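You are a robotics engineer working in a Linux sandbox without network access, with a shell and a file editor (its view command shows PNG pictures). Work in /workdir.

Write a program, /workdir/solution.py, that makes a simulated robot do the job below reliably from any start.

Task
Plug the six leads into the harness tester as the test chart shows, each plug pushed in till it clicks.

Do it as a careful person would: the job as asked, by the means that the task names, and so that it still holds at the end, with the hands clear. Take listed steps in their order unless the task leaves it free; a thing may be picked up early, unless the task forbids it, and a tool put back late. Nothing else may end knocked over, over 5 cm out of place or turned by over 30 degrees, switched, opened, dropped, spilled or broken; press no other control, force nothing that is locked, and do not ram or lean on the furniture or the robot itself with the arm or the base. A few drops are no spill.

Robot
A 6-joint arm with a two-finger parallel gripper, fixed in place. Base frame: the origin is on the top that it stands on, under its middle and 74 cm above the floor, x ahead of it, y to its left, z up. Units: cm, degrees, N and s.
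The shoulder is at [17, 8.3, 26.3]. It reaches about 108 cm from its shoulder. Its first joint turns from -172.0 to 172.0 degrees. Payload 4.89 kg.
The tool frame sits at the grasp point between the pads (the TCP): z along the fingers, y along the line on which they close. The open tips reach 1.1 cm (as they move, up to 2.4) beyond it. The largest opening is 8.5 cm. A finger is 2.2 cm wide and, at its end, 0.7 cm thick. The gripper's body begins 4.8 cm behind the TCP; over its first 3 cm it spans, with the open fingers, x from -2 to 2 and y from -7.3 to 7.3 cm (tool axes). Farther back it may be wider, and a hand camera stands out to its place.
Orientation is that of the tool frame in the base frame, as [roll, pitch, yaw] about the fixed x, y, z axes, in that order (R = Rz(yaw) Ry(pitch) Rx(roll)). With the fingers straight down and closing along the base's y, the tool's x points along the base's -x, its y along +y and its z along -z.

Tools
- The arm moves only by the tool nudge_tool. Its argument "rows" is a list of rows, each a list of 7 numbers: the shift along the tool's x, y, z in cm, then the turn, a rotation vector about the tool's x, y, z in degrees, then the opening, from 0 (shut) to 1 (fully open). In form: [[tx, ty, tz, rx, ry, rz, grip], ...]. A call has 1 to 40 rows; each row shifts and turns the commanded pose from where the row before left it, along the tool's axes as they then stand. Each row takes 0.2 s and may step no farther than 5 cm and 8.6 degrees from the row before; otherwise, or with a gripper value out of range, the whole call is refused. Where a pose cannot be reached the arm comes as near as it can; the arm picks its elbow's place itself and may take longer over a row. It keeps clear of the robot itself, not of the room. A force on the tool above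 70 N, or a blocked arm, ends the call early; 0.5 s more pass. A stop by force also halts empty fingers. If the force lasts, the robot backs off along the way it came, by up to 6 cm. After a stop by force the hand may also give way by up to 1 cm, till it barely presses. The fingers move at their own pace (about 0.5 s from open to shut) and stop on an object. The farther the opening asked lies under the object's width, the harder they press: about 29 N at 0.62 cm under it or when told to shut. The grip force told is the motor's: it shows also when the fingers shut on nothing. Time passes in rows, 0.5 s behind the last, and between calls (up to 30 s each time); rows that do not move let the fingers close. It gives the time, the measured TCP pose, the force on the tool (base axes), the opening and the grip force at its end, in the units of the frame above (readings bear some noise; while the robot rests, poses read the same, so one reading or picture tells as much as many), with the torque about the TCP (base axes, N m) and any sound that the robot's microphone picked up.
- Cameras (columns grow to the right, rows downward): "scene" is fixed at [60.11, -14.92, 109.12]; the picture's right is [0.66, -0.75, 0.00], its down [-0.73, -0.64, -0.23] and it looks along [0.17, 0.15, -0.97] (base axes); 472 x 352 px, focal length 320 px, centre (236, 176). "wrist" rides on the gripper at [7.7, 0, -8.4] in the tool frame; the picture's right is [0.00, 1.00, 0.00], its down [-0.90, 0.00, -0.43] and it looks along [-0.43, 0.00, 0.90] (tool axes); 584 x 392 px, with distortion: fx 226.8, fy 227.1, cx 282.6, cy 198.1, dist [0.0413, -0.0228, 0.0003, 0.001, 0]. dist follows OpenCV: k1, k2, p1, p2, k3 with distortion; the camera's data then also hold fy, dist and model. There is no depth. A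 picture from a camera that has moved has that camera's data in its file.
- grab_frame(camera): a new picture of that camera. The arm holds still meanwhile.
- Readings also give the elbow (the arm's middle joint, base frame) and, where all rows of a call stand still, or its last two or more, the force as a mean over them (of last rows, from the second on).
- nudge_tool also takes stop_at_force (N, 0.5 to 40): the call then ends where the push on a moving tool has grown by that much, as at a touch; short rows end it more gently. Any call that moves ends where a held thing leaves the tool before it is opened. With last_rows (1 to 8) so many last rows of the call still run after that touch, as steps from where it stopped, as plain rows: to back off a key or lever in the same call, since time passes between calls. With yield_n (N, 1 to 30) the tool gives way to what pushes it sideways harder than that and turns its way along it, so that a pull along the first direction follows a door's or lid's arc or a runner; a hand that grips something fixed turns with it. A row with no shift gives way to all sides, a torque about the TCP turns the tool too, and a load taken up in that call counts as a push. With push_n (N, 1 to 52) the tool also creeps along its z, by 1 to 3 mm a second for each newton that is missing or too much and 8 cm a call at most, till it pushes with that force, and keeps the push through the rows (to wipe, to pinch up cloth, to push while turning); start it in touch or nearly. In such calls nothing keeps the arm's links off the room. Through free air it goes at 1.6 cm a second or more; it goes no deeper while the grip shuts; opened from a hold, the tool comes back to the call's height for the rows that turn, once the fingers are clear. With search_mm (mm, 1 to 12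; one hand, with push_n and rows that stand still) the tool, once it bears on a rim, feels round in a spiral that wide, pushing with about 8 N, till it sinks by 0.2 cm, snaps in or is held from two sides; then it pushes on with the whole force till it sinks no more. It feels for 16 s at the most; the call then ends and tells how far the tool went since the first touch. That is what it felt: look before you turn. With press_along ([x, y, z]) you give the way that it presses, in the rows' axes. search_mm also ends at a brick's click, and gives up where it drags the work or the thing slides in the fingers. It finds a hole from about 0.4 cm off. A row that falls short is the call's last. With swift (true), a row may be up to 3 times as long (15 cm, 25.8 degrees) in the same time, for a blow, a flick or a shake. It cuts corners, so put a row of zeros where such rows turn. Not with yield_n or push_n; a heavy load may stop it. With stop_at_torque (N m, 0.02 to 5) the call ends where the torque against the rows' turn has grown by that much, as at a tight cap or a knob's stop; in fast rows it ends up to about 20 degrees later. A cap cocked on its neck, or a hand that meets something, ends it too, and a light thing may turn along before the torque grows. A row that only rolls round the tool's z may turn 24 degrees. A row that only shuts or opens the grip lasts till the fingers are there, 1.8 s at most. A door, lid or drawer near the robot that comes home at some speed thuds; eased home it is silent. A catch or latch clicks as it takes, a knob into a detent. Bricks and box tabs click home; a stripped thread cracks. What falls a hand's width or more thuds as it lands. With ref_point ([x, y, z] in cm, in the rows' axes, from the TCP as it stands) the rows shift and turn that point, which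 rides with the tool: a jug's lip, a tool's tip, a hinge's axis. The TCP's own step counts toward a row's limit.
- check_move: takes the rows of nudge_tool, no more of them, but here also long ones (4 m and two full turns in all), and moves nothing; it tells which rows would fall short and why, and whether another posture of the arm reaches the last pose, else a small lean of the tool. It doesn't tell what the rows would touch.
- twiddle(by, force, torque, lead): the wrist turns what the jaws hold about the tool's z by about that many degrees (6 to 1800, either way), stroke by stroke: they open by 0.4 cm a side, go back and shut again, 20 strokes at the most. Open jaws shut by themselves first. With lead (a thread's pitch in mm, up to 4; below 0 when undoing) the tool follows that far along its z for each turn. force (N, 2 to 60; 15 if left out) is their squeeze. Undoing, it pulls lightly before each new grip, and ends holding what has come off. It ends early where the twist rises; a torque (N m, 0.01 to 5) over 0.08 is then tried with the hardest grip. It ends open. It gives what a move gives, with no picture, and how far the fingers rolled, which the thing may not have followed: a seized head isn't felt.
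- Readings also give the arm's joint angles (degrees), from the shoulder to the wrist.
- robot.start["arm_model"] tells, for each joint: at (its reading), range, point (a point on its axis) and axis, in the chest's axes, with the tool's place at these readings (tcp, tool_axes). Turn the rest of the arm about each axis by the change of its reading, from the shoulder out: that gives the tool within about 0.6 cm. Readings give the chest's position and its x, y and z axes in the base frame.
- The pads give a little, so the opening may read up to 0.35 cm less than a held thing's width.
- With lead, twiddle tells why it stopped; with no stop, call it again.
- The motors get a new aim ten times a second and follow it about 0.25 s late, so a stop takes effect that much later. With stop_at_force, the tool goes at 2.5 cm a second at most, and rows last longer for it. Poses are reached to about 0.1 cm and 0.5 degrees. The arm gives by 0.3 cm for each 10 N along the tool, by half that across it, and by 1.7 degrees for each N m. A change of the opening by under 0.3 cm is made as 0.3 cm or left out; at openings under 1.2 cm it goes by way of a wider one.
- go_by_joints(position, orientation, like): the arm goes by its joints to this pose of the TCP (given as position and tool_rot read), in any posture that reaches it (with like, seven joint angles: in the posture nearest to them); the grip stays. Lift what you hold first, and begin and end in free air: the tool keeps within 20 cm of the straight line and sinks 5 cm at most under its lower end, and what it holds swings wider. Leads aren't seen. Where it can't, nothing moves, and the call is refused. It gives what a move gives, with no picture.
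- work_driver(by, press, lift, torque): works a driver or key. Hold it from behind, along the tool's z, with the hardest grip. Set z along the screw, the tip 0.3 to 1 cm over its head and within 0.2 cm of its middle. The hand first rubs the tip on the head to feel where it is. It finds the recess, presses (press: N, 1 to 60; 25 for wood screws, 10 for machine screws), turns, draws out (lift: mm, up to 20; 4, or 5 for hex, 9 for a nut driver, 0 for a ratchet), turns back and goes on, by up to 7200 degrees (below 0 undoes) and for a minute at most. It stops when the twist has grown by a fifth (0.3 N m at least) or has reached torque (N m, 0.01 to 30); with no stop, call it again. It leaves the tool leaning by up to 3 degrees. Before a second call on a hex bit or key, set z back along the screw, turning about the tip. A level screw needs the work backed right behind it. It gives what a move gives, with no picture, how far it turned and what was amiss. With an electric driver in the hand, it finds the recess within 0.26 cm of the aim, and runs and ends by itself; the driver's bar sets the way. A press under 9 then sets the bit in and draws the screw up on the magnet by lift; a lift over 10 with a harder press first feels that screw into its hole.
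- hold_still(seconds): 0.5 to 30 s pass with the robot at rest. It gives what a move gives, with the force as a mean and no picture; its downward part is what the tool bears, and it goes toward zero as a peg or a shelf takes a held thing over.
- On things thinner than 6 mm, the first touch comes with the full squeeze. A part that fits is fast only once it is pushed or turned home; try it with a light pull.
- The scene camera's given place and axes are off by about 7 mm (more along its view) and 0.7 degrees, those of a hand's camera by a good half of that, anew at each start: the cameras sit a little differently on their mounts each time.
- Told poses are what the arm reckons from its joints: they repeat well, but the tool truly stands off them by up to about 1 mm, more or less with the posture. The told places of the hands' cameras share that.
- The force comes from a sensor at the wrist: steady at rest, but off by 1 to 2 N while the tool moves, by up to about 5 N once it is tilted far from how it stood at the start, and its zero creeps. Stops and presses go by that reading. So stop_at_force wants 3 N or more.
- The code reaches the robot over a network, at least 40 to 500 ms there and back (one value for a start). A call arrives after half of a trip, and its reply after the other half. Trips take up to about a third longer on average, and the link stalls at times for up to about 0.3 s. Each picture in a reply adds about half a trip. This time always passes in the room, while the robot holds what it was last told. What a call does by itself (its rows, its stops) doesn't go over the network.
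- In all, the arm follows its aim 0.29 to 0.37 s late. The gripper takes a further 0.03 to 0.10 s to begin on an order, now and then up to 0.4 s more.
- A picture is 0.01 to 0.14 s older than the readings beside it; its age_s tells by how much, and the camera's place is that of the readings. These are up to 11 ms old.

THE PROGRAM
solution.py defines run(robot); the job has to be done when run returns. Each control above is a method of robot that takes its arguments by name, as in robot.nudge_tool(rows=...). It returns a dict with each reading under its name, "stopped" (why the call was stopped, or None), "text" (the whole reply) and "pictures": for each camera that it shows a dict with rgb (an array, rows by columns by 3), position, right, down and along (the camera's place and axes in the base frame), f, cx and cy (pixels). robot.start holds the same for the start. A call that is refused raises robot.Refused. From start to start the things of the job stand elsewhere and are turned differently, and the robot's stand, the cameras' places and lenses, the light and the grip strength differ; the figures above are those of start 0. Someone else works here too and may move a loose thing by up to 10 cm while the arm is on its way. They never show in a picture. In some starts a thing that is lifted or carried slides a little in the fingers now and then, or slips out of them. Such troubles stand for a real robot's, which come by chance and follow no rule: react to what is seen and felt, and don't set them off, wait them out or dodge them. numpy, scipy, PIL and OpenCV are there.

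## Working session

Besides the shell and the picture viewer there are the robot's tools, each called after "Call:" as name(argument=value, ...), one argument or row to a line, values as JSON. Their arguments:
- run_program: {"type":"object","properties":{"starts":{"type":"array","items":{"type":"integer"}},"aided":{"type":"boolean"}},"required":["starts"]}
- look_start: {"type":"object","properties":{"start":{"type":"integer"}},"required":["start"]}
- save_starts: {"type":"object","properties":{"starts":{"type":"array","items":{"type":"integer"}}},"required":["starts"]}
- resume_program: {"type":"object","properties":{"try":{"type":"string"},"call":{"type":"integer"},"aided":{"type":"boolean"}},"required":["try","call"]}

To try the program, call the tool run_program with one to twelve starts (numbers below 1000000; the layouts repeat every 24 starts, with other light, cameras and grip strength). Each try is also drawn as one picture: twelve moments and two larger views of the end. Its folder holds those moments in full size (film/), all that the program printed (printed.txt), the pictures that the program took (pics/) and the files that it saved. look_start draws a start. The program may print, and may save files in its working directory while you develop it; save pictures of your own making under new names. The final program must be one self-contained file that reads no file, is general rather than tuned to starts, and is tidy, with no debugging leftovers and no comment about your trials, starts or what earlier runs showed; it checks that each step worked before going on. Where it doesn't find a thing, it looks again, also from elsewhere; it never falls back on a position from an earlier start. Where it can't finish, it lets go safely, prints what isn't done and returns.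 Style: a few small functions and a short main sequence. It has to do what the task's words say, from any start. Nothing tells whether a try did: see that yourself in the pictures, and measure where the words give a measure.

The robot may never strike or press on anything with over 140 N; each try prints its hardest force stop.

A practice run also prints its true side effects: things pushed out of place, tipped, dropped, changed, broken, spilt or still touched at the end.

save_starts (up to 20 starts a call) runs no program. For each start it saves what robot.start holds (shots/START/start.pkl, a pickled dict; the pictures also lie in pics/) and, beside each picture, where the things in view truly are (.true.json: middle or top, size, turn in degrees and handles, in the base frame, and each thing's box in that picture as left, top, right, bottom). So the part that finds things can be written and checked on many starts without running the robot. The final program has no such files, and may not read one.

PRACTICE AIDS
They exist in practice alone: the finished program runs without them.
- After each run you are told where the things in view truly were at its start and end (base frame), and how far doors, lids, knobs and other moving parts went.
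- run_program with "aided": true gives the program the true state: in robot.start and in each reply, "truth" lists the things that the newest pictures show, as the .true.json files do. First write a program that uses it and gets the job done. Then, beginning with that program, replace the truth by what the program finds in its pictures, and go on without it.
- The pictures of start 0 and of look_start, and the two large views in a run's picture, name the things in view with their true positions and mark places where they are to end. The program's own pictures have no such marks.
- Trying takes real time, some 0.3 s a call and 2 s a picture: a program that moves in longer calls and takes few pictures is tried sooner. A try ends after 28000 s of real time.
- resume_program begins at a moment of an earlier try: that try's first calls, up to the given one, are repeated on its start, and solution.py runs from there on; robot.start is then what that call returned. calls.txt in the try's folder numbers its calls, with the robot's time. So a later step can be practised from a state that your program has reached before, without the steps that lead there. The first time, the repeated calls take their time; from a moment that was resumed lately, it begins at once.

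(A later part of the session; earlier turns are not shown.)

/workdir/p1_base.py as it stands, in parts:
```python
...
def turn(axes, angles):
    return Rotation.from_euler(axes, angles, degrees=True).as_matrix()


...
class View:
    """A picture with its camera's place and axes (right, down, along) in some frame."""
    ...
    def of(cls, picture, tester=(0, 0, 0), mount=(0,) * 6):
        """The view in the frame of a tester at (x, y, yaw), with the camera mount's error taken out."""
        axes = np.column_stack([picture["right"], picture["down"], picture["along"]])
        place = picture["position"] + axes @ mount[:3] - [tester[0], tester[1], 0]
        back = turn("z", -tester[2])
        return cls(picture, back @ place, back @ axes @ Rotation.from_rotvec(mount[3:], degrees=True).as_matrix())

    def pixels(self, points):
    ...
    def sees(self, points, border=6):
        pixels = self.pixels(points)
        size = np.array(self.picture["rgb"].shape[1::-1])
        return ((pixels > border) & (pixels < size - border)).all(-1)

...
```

Call:
run_program(
  starts=[4,9,10,15,17,21],
  aided=true,
)

```text
start 4: the program ran to its end; ended at 41 s after 43 calls; force stops 0; side effects: none; picture: runs/011_start4/film.png
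truly, at the start (base frame, cm): red lead middle [87.5, -4.0, 0.3]; red plug middle [78.3, 4.4, 0.8], turned 35.0 degrees; red plug middle [82.9, 7.5, 0.8], turned 35.0 degrees; blue lead middle [38.5, 4.5, 0.3]; blue plug middle [42.3, 16.3, 0.8], turned -31.0 degrees; blue plug middle [47.1, 13.4, 0.8], turned -31.0 degrees; yellow lead middle [103.6, 5.0, 0.3]; white lead middle [52.9, -7.2, 0.3]; white plug middle [56.6, 4.6, 0.8], turned -30.0 degrees; white plug middle [61.4, 1.8, 0.8], turned -30.0 degrees; orange lead middle [64.5, 0.9, 0.3]; orange plug middle [59.7, 12.4, 0.8], turned -28.0 degrees; orange plug middle [64.7, 9.8, 0.8], turned -28.0 degrees; black lead middle [85.0, 3.7, 0.9]
truly, at the end (base frame, cm): red lead middle [87.5, -4.0, 0.3]; red plug middle [78.3, 4.4, 0.8], turned 35.0 degrees; red plug middle [82.9, 7.5, 0.8], turned 35.0 degrees; blue lead middle [38.5, 4.5, 0.3]; blue plug middle [42.3, 16.3, 0.8], turned -31.0 degrees; blue plug middle [47.1, 13.4, 0.8], turned -31.0 degrees; yellow lead middle [103.6, 5.0, 0.3]; yellow plug middle [105.0, 17.3, 0.8], turned -19.0 degrees; white lead middle [52.9, -7.2, 0.3]; white plug middle [56.6, 4.6, 0.8], turned -30.0 degrees; white plug middle [61.4, 1.8, 0.8], turned -30.0 degrees; orange lead middle [64.5, 0.9, 0.3]; orange plug middle [59.7, 12.4, 0.8], turned -28.0 degrees; orange plug middle [64.7, 9.8, 0.8], turned -28.0 degrees; black lead middle [85.0, 3.7, 0.9]; black plug middle [88.2, 15.5, 0.8], turned -28.0 degrees
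1.0 [75.9  19.42  0.15] [ 0.28  0.32 -0.16 -0.12  0.15  0.17]
1.0 [ 7.593e+01  1.946e+01 -6.000e-02] [ 0.21  0.26 -0.13 -0.14  0.24  0.37]
white [236. 243. 243.] 13.402877569198608
reach [ 22.2 -15.6   3. ] [-85.  -1.   7.] False every row is in reach
done 20.95623540878296

start 9: the program ran to its end; ended at 36 s after 43 calls; force stops 0; side effects: none; picture: runs/011_start9/film.png
truly, at the start (base frame, cm): red lead middle [83.5, -6.0, 0.4]; red plug middle [77.9, 5.2, 0.8], turned 15.0 degrees; red plug middle [83.3, 6.4, 0.8], turned 14.0 degrees; blue lead middle [45.7, -3.6, 0.3]; blue plug middle [41.2, 8.0, 0.8], turned 8.0 degrees; blue plug middle [46.7, 8.8, 0.8], turned 8.0 degrees; yellow lead middle [106.1, -3.9, 0.3]; yellow plug middle [105.3, 8.5, 0.8], turned -9.0 degrees; yellow plug middle [110.9, 7.6, 0.8], turned -9.0 degrees; white lead middle [63.4, -5.8, 0.3]; white plug middle [55.6, 3.8, 0.8], turned 26.0 degrees; white plug middle [60.6, 6.3, 0.8], turned 26.0 degrees; orange lead middle [75.4, 4.3, 0.5]; orange plug middle [72.3, 16.3, 0.8], turned -1.0 degrees; orange plug middle [77.9, 16.2, 0.8], turned -1.0 degrees; black lead middle [89.7, -3.9, 0.4]
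truly, at the end (base frame, cm): red lead middle [83.5, -6.0, 0.4]; red plug middle [77.9, 5.2, 0.8], turned 15.0 degrees; red plug middle [83.3, 6.4, 0.8], turned 14.0 degrees; blue lead middle [45.7, -3.6, 0.3]; blue plug middle [41.2, 8.0, 0.8], turned 8.0 degrees; blue plug middle [46.7, 8.8, 0.8], turned 8.0 degrees; yellow lead middle [106.1, -3.9, 0.3]; yellow plug middle [105.3, 8.5, 0.8], turned -9.0 degrees; white lead middle [63.4, -5.8, 0.3]; white plug middle [55.6, 3.8, 0.8], turned 26.0 degrees; white plug middle [60.6, 6.3, 0.8], turned 26.0 degrees; orange lead middle [75.4, 4.3, 0.5]; orange plug middle [72.3, 16.3, 0.8], turned -1.0 degrees; orange plug middle [77.9, 16.2, 0.8], turned -1.0 degrees; black lead middle [89.7, -3.9, 0.4]; black plug middle [89.6, 8.4, 0.8], turned -12.0 degrees
0.98 [76.27 19.49  0.46] [ 0.21 -0.18  0.05 -0.4  -0.13 -0.21]
1.0 [ 7.614e+01  1.958e+01 -3.000e-02] [-0.07 -0.24  0.13 -0.33  0.02  0.2 ]
white [200. 217. 214.] 13.302992343902588
reach [-39.3 -12.1   3. ] [-67.  -2.   6.] False every row is in reach
done 21.002142906188965

start 10: the program ran to its end; ended at 37 s after 43 calls; force stops 0; side effects: none; picture: runs/011_start10/film.png
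truly, at the start (base frame, cm): red lead middle [74.7, 4.6, 0.4]; red plug middle [77.8, 16.6, 0.8], turned -26.0 degrees; red plug middle [82.7, 14.1, 0.8], turned -28.0 degrees; blue lead middle [44.6, 2.7, 0.3]; blue plug middle [42.6, 15.0, 0.8], turned -4.0 degrees; blue plug middle [48.2, 14.6, 0.8], turned -4.0 degrees; yellow lead middle [102.3, -2.5, 0.3]; yellow plug middle [104.0, 9.8, 0.8], turned -21.0 degrees; yellow plug middle [109.2, 7.8, 0.8], turned -21.0 degrees; white lead middle [58.7, -4.3, 0.3]; white plug middle [53.3, 6.8, 0.8], turned 13.0 degrees; white plug middle [58.7, 8.1, 0.8], turned 13.0 degrees; orange lead middle [76.6, -4.4, 0.4]; orange plug middle [70.1, 6.5, 0.8], turned 21.0 degrees; orange plug middle [72.8, 6.5, 1.2], turned 36.0 degrees; black lead middle [92.1, -2.8, 0.3]
truly, at the end (base frame, cm): red lead middle [74.7, 4.6, 0.4]; red plug middle [77.8, 16.6, 0.8], turned -26.0 degrees; red plug middle [82.7, 14.1, 0.8], turned -28.0 degrees; blue lead middle [44.6, 2.7, 0.3]; blue plug middle [42.6, 15.0, 0.8], turned -4.0 degrees; blue plug middle [48.2, 14.6, 0.8], turned -4.0 degrees; yellow lead middle [102.3, -2.5, 0.3]; yellow plug middle [104.0, 9.8, 0.8], turned -21.0 degrees; yellow plug middle [109.2, 7.8, 0.8], turned -21.0 degrees; white lead middle [58.7, -4.3, 0.3]; white plug middle [53.3, 6.8, 0.8], turned 13.0 degrees; white plug middle [58.7, 8.1, 0.8], turned 13.0 degrees; orange lead middle [76.6, -4.4, 0.4]; orange plug middle [70.1, 6.5, 0.8], turned 21.0 degrees; orange plug middle [72.8, 6.5, 1.2], turned 36.0 degrees; black lead middle [92.1, -2.8, 0.3]
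1.0 [76.19 19.39  0.13] [ 0.65 -0.52  0.   -0.24  0.29 -0.37]
1.0 [ 7.611e+01  1.941e+01 -5.000e-02] [ 0.51 -0.48  0.07 -0.16  0.3  -0.16]
white [224. 222. 200.] 12.925954818725586
done 20.038897037506104

start 15: the program ran to its end; ended at 52 s after 43 calls; force stops 0; side effects: none; picture: runs/011_start15/film.png
truly, at the start (base frame, cm): red lead middle [85.0, 1.0, 0.3]; red plug middle [80.5, 12.6, 0.8], turned 8.0 degrees; red plug middle [86.0, 13.4, 0.8], turned 8.0 degrees; blue lead middle [36.8, -1.7, 0.3]; blue plug middle [40.1, 10.2, 0.8], turned -29.0 degrees; blue plug middle [45.0, 7.5, 0.8], turned -29.0 degrees; yellow lead middle [105.4, 1.5, 0.4]; yellow plug middle [104.9, 13.9, 0.9], turned -8.0 degrees; yellow plug middle [110.3, 12.9, 0.8], turned -11.0 degrees; white lead middle [52.7, 0.7, 0.3]; white plug middle [52.8, 13.1, 0.8], turned -13.0 degrees; white plug middle [58.2, 11.8, 0.8], turned -13.0 degrees; orange lead middle [67.0, 1.7, 0.3]; orange plug middle [65.5, 14.0, 0.8], turned -6.0 degrees; orange plug middle [71.1, 13.4, 0.8], turned -6.0 degrees; black lead middle [100.9, 3.6, 0.5]
truly, at the end (base frame, cm): red lead middle [85.0, 1.0, 0.3]; red plug middle [80.5, 12.6, 0.8], turned 8.0 degrees; red plug middle [86.0, 13.4, 0.8], turned 8.0 degrees; blue lead middle [36.8, -1.7, 0.3]; blue plug middle [45.0, 7.5, 0.8], turned -29.0 degrees; yellow lead middle [105.4, 1.5, 0.4]; yellow plug middle [104.9, 13.9, 0.9], turned -8.0 degrees; yellow plug middle [110.3, 12.9, 0.8], turned -11.0 degrees; white lead middle [52.7, 0.7, 0.3]; white plug middle [52.8, 13.1, 0.8], turned -13.0 degrees; white plug middle [58.2, 11.8, 0.8], turned -13.0 degrees; orange lead middle [67.0, 1.7, 0.3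]; orange plug middle [65.5, 14.0, 0.8], turned -6.0 degrees; orange plug middle [71.1, 13.4, 0.8], turned -6.0 degrees; black lead middle [100.9, 3.6, 0.5]; black plug middle [91.5, 11.6, 0.8], turned 35.0 degrees
1.0 [ 7.589e+01  1.943e+01 -1.000e-02] [ 0.25  0.28  0.7  -0.1   0.24  0.1 ]
1.0 [7.596e+01 1.950e+01 1.000e-02] [ 0.26  0.18  0.77 -0.1   0.28  0.11]
white [254. 254. 236.] 13.683120965957642
reach [ 28.8 -12.4   3. ] [-92.  -7.  47.] False every row is in reach
done 22.407835245132446

start 17: the program ran to its end; ended at 45 s after 43 calls; force stops 0; side effects: none; picture: runs/011_start17/film.png
truly, at the start (base frame, cm): red lead middle [86.1, 0.7, 0.3]; blue lead middle [43.4, 2.9, 0.3]; blue plug middle [39.7, 14.7, 0.8], turned 4.0 degrees; blue plug middle [45.3, 15.1, 0.8], turned 4.0 degrees; yellow lead middle [102.2, -14.0, 0.0]; yellow plug middle [101.2, -2.4, 0.9], turned -14.0 degrees; yellow plug middle [106.0, -1.9, 0.8], turned -4.0 degrees; white lead middle [62.1, -4.4, 0.3]; white plug middle [57.4, 7.0, 0.8], turned 9.0 degrees; white plug middle [62.9, 7.9, 0.8], turned 9.0 degrees; orange lead middle [71.0, 3.7, 0.3]; orange plug middle [65.7, 15.0, 0.8], turned 12.0 degrees; orange plug middle [71.2, 16.1, 0.8], turned 12.0 degrees; black lead middle [95.2, -5.1, 0.5]; black plug middle [89.1, 6.0, 0.8], turned 16.0 degrees; black plug middle [94.5, 7.0, 0.8], turned 15.0 degrees
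truly, at the end (base frame, cm): red lead middle [86.1, 0.7, 0.3]; red plug middle [78.4, 9.7, 0.8], turned 35.0 degrees; red plug middle [82.9, 13.0, 0.8], turned 36.0 degrees; blue lead middle [43.4, 2.9, 0.3]; blue plug middle [39.7, 14.7, 0.8], turned 4.0 degrees; blue plug middle [45.3, 15.1, 0.8], turned 4.0 degrees; yellow lead middle [102.2, -14.0, 0.0]; yellow plug middle [101.2, -2.4, 0.9], turned -14.0 degrees; yellow plug middle [106.0, -1.9, 0.8], turned -4.0 degrees; white lead middle [62.1, -4.4, 0.3]; white plug middle [57.4, 7.0, 0.8], turned 9.0 degrees; white plug middle [62.9, 7.9, 0.8], turned 9.0 degrees; orange lead middle [71.0, 3.7, 0.3]; orange plug middle [65.7, 15.0, 0.8], turned 12.0 degrees; orange plug middle [71.2, 16.1, 0.8], turned 12.0 degrees; black lead middle [95.2, -5.1, 0.5]
1.0 [75.82 19.56 -0.21] [ 0.36  0.17  0.07 -0.29  0.19 -0.09]
1.0 [75.96 19.57 -0.  ] [ 0.52  0.09  0.12 -0.35  0.15 -0.26]
white [234. 242. 223.] 13.266178846359253
reach [-38.5  -3.7   3. ] [-12.   1.  47.] False every row is in reach
done 21.554765462875366

start 21: the program ran to its end; ended at 54 s after 43 calls; force stops 0; side effects: none; picture: runs/011_start21/film.png
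truly, at the start (base frame, cm): red lead middle [34.8, 58.7, 0.3]; red plug middle [23.0, 55.1, 0.8], turned 94.0 degrees; red plug middle [22.6, 60.7, 0.8], turned 94.0 degrees; blue lead middle [46.5, 20.2, 0.3]; blue plug middle [34.4, 17.9, 0.8], turned 88.0 degrees; blue plug middle [34.6, 23.5, 0.8], turned 88.0 degrees; yellow lead middle [32.1, 84.1, 0.6]; yellow plug middle [19.7, 85.3, 0.8], turned 70.0 degrees; yellow plug middle [21.6, 90.6, 0.8], turned 72.0 degrees; white lead middle [33.8, 27.7, 0.3]; white plug middle [21.2, 26.5, 0.8], turned 78.0 degrees; white plug middle [22.4, 32.0, 0.8], turned 78.0 degrees; orange lead middle [32.5, 45.5, 0.3]; orange plug middle [20.4, 42.6, 0.8], turned 91.0 degrees; orange plug middle [20.4, 48.2, 0.8], turned 91.0 degrees; black lead middle [32.4, 80.0, 0.3]
truly, at the end (base frame, cm): red lead middle [34.8, 58.7, 0.3]; red plug middle [23.0, 55.1, 0.8], turned 94.0 degrees; red plug middle [22.6, 60.7, 0.8], turned 94.0 degrees; blue lead middle [46.5, 20.2, 0.3]; blue plug middle [34.4, 17.9, 0.8], turned 88.0 degrees; blue plug middle [34.6, 23.5, 0.8], turned 88.0 degrees; yellow lead middle [32.1, 84.1, 0.6]; yellow plug middle [19.7, 85.3, 0.8], turned 70.0 degrees; yellow plug middle [21.6, 90.6, 0.8], turned 72.0 degrees; white lead middle [33.8, 27.7, 0.3]; white plug middle [21.2, 26.5, 0.8], turned 78.0 degrees; white plug middle [22.4, 32.0, 0.8], turned 78.0 degrees; orange lead middle [32.5, 45.5, 0.3]; orange plug middle [20.4, 42.6, 0.8], turned 91.0 degrees; orange plug middle [20.4, 48.2, 0.8], turned 91.0 degrees; black lead middle [32.4, 80.0, 0.3]
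1.0 [15.59 51.17 90.53] [ 0.37 -0.03 -0.89  0.02 -0.01 -0.4 ]
1.0 [15.42 51.06 89.95] [ 0.07 -0.12 -0.8   0.08  0.11  0.12]
white [227. 230. 216.] 13.529452085494995
done 22.297253608703613
```

```bash
cd /workdir; cat > data.py <<'E'
import glob,pickle,numpy as np
def frames(d):
    return [pickle.load(open(f,'rb')) for f in sorted(glob.glob(d+'/f*.pkl'))]
def truth_plugs(fr):
    t=fr['tester']; c,s=np.cos(np.radians(t[2])),np.sin(np.radians(t[2])); out=[]
    for x in fr['truth'] or []:
        if x['name'].endswith('plug'):
            d=np.array(x['centre'])-[t[0],t[1],0]
            out.append((x['name'].split()[0],np.array([c*d[0]+s*d[1],-s*d[0]+c*d[1],d[2]]),(x['yaw']-t[2]+180)%360-180,x['tilt'],x.get('foot_top_z')))
    return out
E
python3 -c "
from data import *
import cv2
ims=[]
for d in ['010_start8','010_start19','011_start4','011_start9','011_start10','011_start15']:
    F=frames('runs/'+d); f=[x for x in F if abs(x['reply']['grip_width']-3)<.3]
    ims.append(f[0]['pic']['rgb'][:,:,::-1])
cv2.imwrite('tmp/a.png',np.vstack([np.hstack(ims[:3]),np.hstack(ims[3:])]))
"
```

```text
(no output)
```

View /workdir/tmp/a.png

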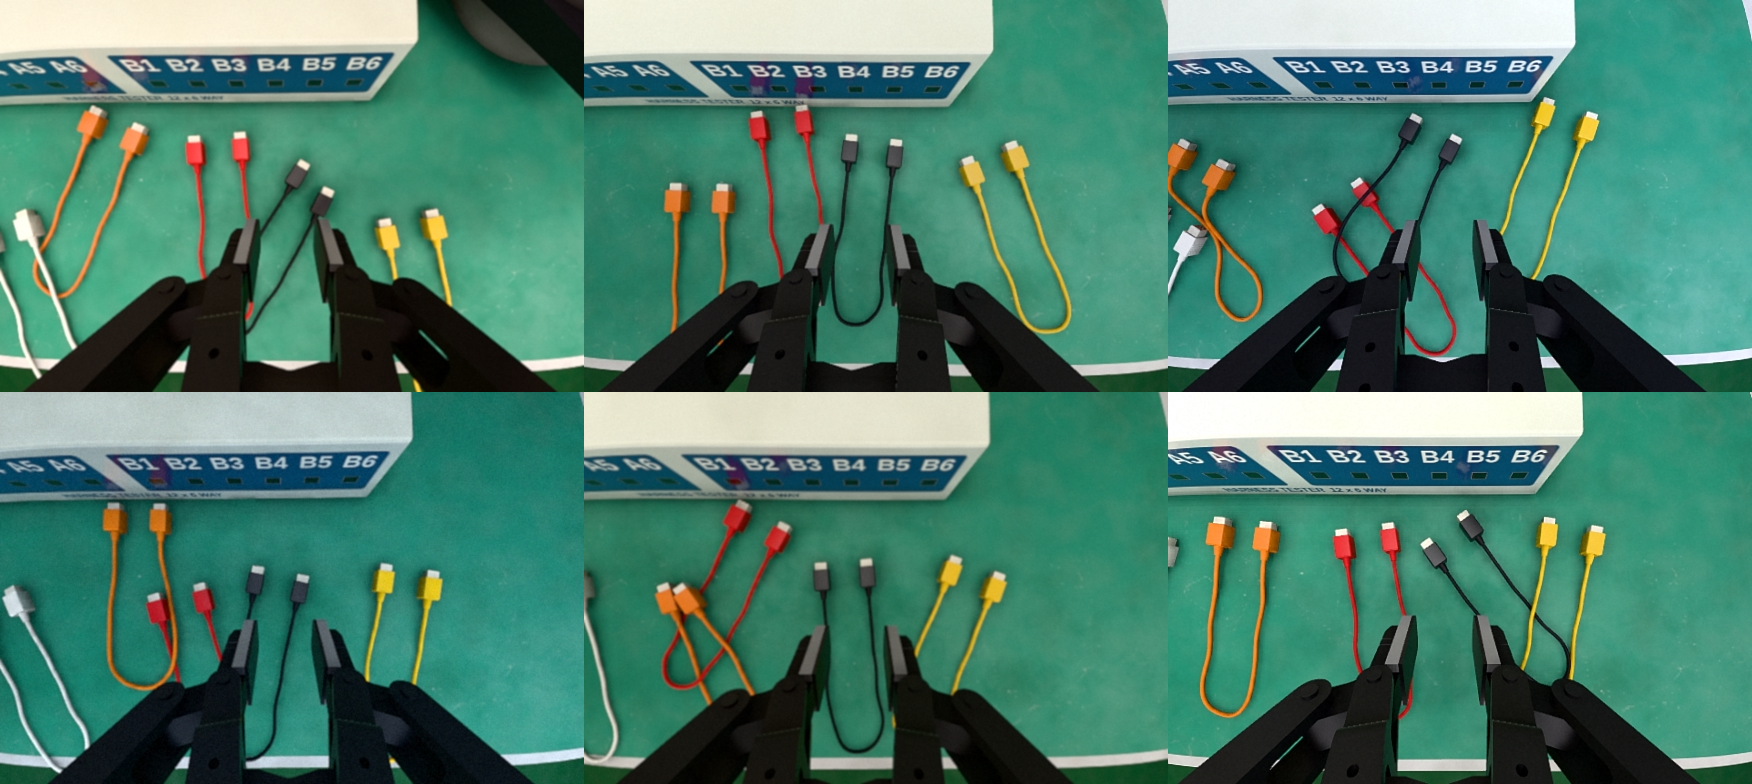

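```bash
cd /workdir; cat > stats.py <<'E'
from data import *
from p1_base import *
import collections
S=collections.defaultdict(list)
for d in sorted(glob.glob('runs/01[01]_*')):
    for f in frames(d):
        if abs(f['reply']['grip_width']-3)>.3: continue
        v=View.of(f['pic'],f['tester'],f['mount']); im=f['pic']['rgb'].astype('f4')*200/f['white']
        for col,p,yaw,tilt,ft in truth_plugs(f):
            if abs(p[2]-.8)>.05: continue
            R=turn('z',yaw); side=np.sign((v.place-p)@R[:,0])
            L=[(col,(0,.1,.8)),('nose',(0,1.9,.5)),('bench',(-side*3.2,1,-.8))]
            if abs((v.place-p)@R[:,0])>.45*v.place[2]: L+=[(col+'_side',(side*.96,.1,0)),('shade',(side*1.4,.1,-.8))]
            for n,q in L:
                uv=v.pixels(p+R@q)
                if v.sees(p+R@q) and uv[1]<215 and (p+R@q)[1]<-.5: S[n].append(im[int(round(uv[1])),int(round(uv[0]))])
        for n,(a,b) in (('finger',(370,200)),('finger',(350,420))): S[n].append(im[a,b])
for n in sorted(S):
    a=np.array(S[n],'f4'); h=cv2.cvtColor(a[None]/255,cv2.COLOR_RGB2HSV)[0]; h[:,0]=np.where(h[:,0]>300,h[:,0]-360,h[:,0])
    P=lambda x:np.percentile(x,[3,50,97]).round(2)
    print(f'{n:12s}',len(a),'H',P(h[:,0].round()),'S',P(h[:,1]),'V',P((h[:,2]*255).round()),'g-r',P((a[:,1]-a[:,0]).round()), np.median(a,0).round())
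E
python3 stats.py
```

```text
bench        204 H [165. 167. 171.] S [0.5  0.61 0.77] V [ 80.   104.   132.73] g-r [51.09 63.   80.  ] [ 41. 104.  91.]
black        20 H [-34.88 241.   269.02] S [0.08 0.12 0.33] V [35.7  56.   85.16] g-r [-4.43 -1.    2.72] [50. 49. 56.]
black_side   14 H [ 80.58 165.   174.  ] S [0.73 0.95 1.  ] V [ 9.12 18.   21.61] g-r [ 4.24 16.   20.  ] [ 1. 18. 15.]
blue         22 H [216.63 220.   222.37] S [0.75 0.83 0.95] V [146.26 162.   186.37] g-r [36.   45.   62.48] [ 27.  73. 162.]
blue_side    15 H [208.84 213.   215.  ] S [0.97 1.   1.  ] V [75.42 84.   96.74] g-r [32.26 36.   44.16] [ 0. 38. 84.]
finger       94 H [ -1.26 102.   240.21] S [0.04 0.31 1.  ] V [ 2.   14.5  24.21] g-r [-5.  1.  8.] [11. 14. 11.]
nose         216 H [-33.3  -1.   20. ] S [0.02 0.04 0.08] V [141.9 182.5 214. ] g-r [-13.  -6.  -3.] [182. 176. 177.]
orange       53 H [18.12 23.   26.44] S [0.55 0.73 0.88] V [178.56 195.   217.08] g-r [-102.64  -88.    -72.92] [195. 108.  53.]
orange_side  31 H [28.6 31.  34.4] S [0.87 0.98 1.  ] V [ 67.6  87.  133.8] g-r [-63.7 -41.  -28.3] [87. 46.  2.]
red          53 H [-6. -3. -1.] S [0.64 0.77 0.88] V [141.56 176.   208.44] g-r [-164.2  -134.   -108.56] [176.  42.  47.]
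red_side     25 H [ 2.    7.   16.24] S [0.84 0.98 1.  ] V [45.72 66.   90.52] g-r [-81.24 -57.   -28.48] [66.  9.  2.]
shade        130 H [164. 167. 171.] S [0.55 0.7  0.8 ] V [ 67.    86.   104.78] g-r [44. 57. 72.] [26. 86. 73.]
white        24 H [167.75 273.5  289.86] S [0.02 0.04 0.05] V [181.69 192.5  226.75] g-r [-6.24 -4.   -2.  ] [189. 185. 193.]
white_side   9 H [ 69.04 153.   183.16] S [0.05 0.08 0.11] V [ 72.96  82.   101.56] g-r [-0.56  5.    8.76] [76. 82. 79.]
yellow       28 H [41.81 45.   46.19] S [0.52 0.74 0.89] V [182.43 207.5  224.71] g-r [-46.38 -38.5  -31.62] [208. 169.  53.]
yellow_side  24 H [50. 53. 59.] S [0.8  0.99 1.  ] V [67.83 82.5  99.55] g-r [-15.31  -9.5   -1.  ] [83. 73.  1.]
```

```bash
cd /workdir; ls; cat p1_base.py
```

```text
data.py
dev.py
find0.py
geo0.py
geo1.py
geo2.py
lib0.py
p1_base.py
p2_tester.py
pics
runs
shots
solution.py
start0
stats.py
tmp
"""Plug six leads into the harness tester as its test chart shows.

Lengths are in cm, angles in degrees. Work is planned in the tester's frame: its origin is on the
bench under the middle of the socket face, x runs from A1 to B6, y into the tester and z up.
"""
import itertools
from dataclasses import dataclass, field

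import cv2
import numpy as np
from scipy.ndimage import map_coordinates
from scipy.optimize import least_squares
from scipy.spatial.transform import Rotation

CHART = {"red": ("A1", "B2"), "blue": ("A2", "B1"), "yellow": ("A3", "B4"),
         "white": ("A4", "B5"), "orange": ("A5", "B6"), "black": ("A6", "B3")}

# The tester: its case, the two blue panels on its face and the sockets.
CASE_HALF, CASE_DEPTH, CASE_TOP = 28.0, 9.0, 10.3
PANEL_X, PANEL_Z = (1.3, 26.7), (2.46, 9.26)
SOCKET_FIRST, SOCKET_PITCH, SOCKET_Z = 3.5, 4.2, 4.65

# A plug, from its middle: y points to the nose.
BODY = ((-0.96, 0.96), (-1.2, 1.4), (-0.8, 0.8))
NOSE = ((-0.7, 0.7), (1.4, 2.25), (-0.5, 0.5))
LYING_Z, SEATED_Y = 0.8, -1.42

# The arm and its hand.
UPPER_ARM, FOREARM, SIDE_STEP, WRIST_STEP, HAND_LENGTH = 42.5, 39.2, 13.4, 10.0, 24.2
FULL_OPEN, TIP, PAD_HALF = 8.5, 2.4, 1.1
UP = np.array([0.0, 0.0, 1.0])


class Trouble(Exception):
    """A step did not work."""


# ---------------------------------------------------------------- geometry

def turn(axes, angles):
    return Rotation.from_euler(axes, angles, degrees=True).as_matrix()


def wrap(angle):
    return (angle + 180.0) % 360.0 - 180.0


FINGERS_DOWN = np.array([[0.0, 1.0, 0.0], [1.0, 0.0, 0.0], [0.0, 0.0, -1.0]])


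def hand_axes(angles):
    """Tool axes for (heading, roll, tilt); at zero the fingers hang down, camera toward the tester."""
    return turn("ZYX", angles) @ FINGERS_DOWN


def hand_angles(axes):
    return Rotation.from_matrix(axes @ FINGERS_DOWN.T).as_euler("ZYX", degrees=True)


def socket_place(name):
    number = int(name[1])
    side, steps = (-1, 6 - number) if name[0] == "A" else (1, number - 1)
    return np.array([side * (SOCKET_FIRST + SOCKET_PITCH * steps), 0.0, SOCKET_Z])


@dataclass
class View:
    """A picture with its camera's place and axes (right, down, along) in some frame."""
    picture: dict
    place: np.ndarray
    axes: np.ndarray

    @classmethod
    def of(cls, picture, tester=(0, 0, 0), mount=(0,) * 6):
        """The view in the frame of a tester at (x, y, yaw), with the camera mount's error taken out."""
        axes = np.column_stack([picture["right"], picture["down"], picture["along"]])
        place = picture["position"] + axes @ mount[:3] - [tester[0], tester[1], 0]
        back = turn("z", -tester[2])
        return cls(picture, back @ place, back @ axes @ Rotation.from_rotvec(mount[3:], degrees=True).as_matrix())

    def pixels(self, points):
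        pic = self.picture
        local = (points - self.place) @ self.axes
        x, y = np.moveaxis(local[..., :2] / np.maximum(local[..., 2:], 1e-3), -1, 0).clip(-3, 3)
        k1, k2, p1, p2, _ = pic.get("dist", np.zeros(5))
        r2 = np.minimum(x * x + y * y, 2.8)
        gain = 1 + k1 * r2 + k2 * r2 * r2
        return np.stack([pic["f"] * (x * gain + 2 * p1 * x * y + p2 * (r2 + 2 * x * x)) + pic["cx"],
                         pic.get("fy", pic["f"]) * (y * gain + p1 * (r2 + 2 * y * y) + 2 * p2 * x * y) + pic["cy"]], -1)

    def sees(self, points, border=6):
        pixels = self.pixels(points)
        size = np.array(self.picture["rgb"].shape[1::-1])
        return ((pixels > border) & (pixels < size - border)).all(-1)

    def flatten(self, image, xs, ys, z):
        """The image as it falls on the level plane at height z."""
        x, y = np.meshgrid(xs, ys)
        pixels = self.pixels(np.stack([x, y, np.full_like(x, z)], -1)).astype(np.float32)
        return cv2.remap(image, pixels[..., 0], pixels[..., 1], cv2.INTER_LINEAR)


# ---------------------------------------------------------------- the arm

class Arm:
    """Moves and pictures in the tester's frame."""

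    def __init__(self, robot):
        self.robot = robot
        self.reply = robot.start
        self.tester = np.zeros(3)
        self.mount = np.zeros(6)
        self.white = np.full(3, 180.0)
        self.opening = FULL_OPEN
        self.shoulder = np.add(robot.start["chest position"], robot.start["arm_model"]["point"][0])

    def pose(self):
        back = turn("z", -self.tester[2])
        place = back @ (np.array(self.reply["position"]) - [*self.tester[:2], 0])
        return place, hand_angles(back @ turn("xyz", self.reply["tool_rot"]))

    def in_reach(self, place, angles, margin=0.25):
        """Whether the arm takes this pose in its working posture, neither stretched nor folded too far."""
        forth = turn("z", self.tester[2])
        axes = forth @ hand_axes(angles)
        wrist = forth @ place + [*self.tester[:2], 0] - HAND_LENGTH * axes[:, 2] - self.shoulder
        radius = np.hypot(*wrist[:2])
        if radius < 2 * SIDE_STEP:
            return False
        swing = np.arctan2(wrist[1], wrist[0]) - np.arcsin(SIDE_STEP / radius)
        side = np.array([-np.sin(swing), np.cos(swing), 0.0])
        link = np.cross(axes[:, 2], side)
        link /= np.linalg.norm(link)
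        span = np.linalg.norm(wrist - SIDE_STEP * side - WRIST_STEP * link)
        last_joint = np.degrees(np.arctan2(link @ axes[:, 1], -link @ axes[:, 0]))
        unwound = np.degrees(swing) + 90 - self.tester[2] - angles[0]
        return 17.5 < span < UPPER_ARM + FOREARM - margin and abs(unwound + wrap(last_joint - unwound)) < 168

    def rows(self, path, step=4.0, swing=7.0):
        """Rows that lead from the present pose through the (place, angles) poses of a path."""
        place, angles = self.pose()
        rows = []
        for goal, goal_angles in path:
            shift, change = np.subtract(goal, place), np.subtract(goal_angles, angles)
            count = int(np.ceil(max(np.linalg.norm(shift) / step, np.abs(change).sum() / swing, 1e-6)))
            for _ in range(count):
                axes = hand_axes(angles)
                place, angles = place + shift / count, angles + change / count
                spin = Rotation.from_matrix(axes.T @ hand_axes(angles)).as_rotvec(degrees=True)
                rows.append([*(axes.T @ shift / count).tolist(), *spin.tolist(), self.opening / FULL_OPEN])
        return rows

    def can_follow(self, path):
        return "would fall short" not in self.robot.check_move(rows=self.rows(path, 8.0, 16.0)[:40])["text"]

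    def move(self, *path, step=4.0, force=None):
        """Follow a path. With a force limit, say whether it got through; else it has to get there."""
        rows = self.rows(path, step)
        limit = {"stop_at_force": force} if force else {}
        for first in range(0, len(rows), 40):
            self.reply = self.robot.nudge_tool(rows=rows[first:first + 40], **limit)
            if self.reply["stopped"]:
                if force:
                    return False
                raise Trouble("the arm was stopped: " + self.reply["stopped"])
        place, angles = self.pose()
        if np.linalg.norm(place - path[-1][0]) > 0.8 or np.abs(angles - path[-1][1]).max() > 3:
            raise Trouble("the arm fell short of a pose")
        return True

    def shift(self, offset, **options):
        place, angles = self.pose()
        return self.move((place + offset, angles), **options)

    def grip(self, opening):
        self.opening = opening
        self.reply = self.robot.nudge_tool(rows=[[0, 0, 0, 0, 0, 0, opening / FULL_OPEN]])
        return self.reply["grip_width"]

    def picture(self, camera="wrist"):
        return self.robot.grab_frame(camera=camera)["pictures"][camera]

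    def look(self):
        return View.of(self.picture(), self.tester, self.mount)
```

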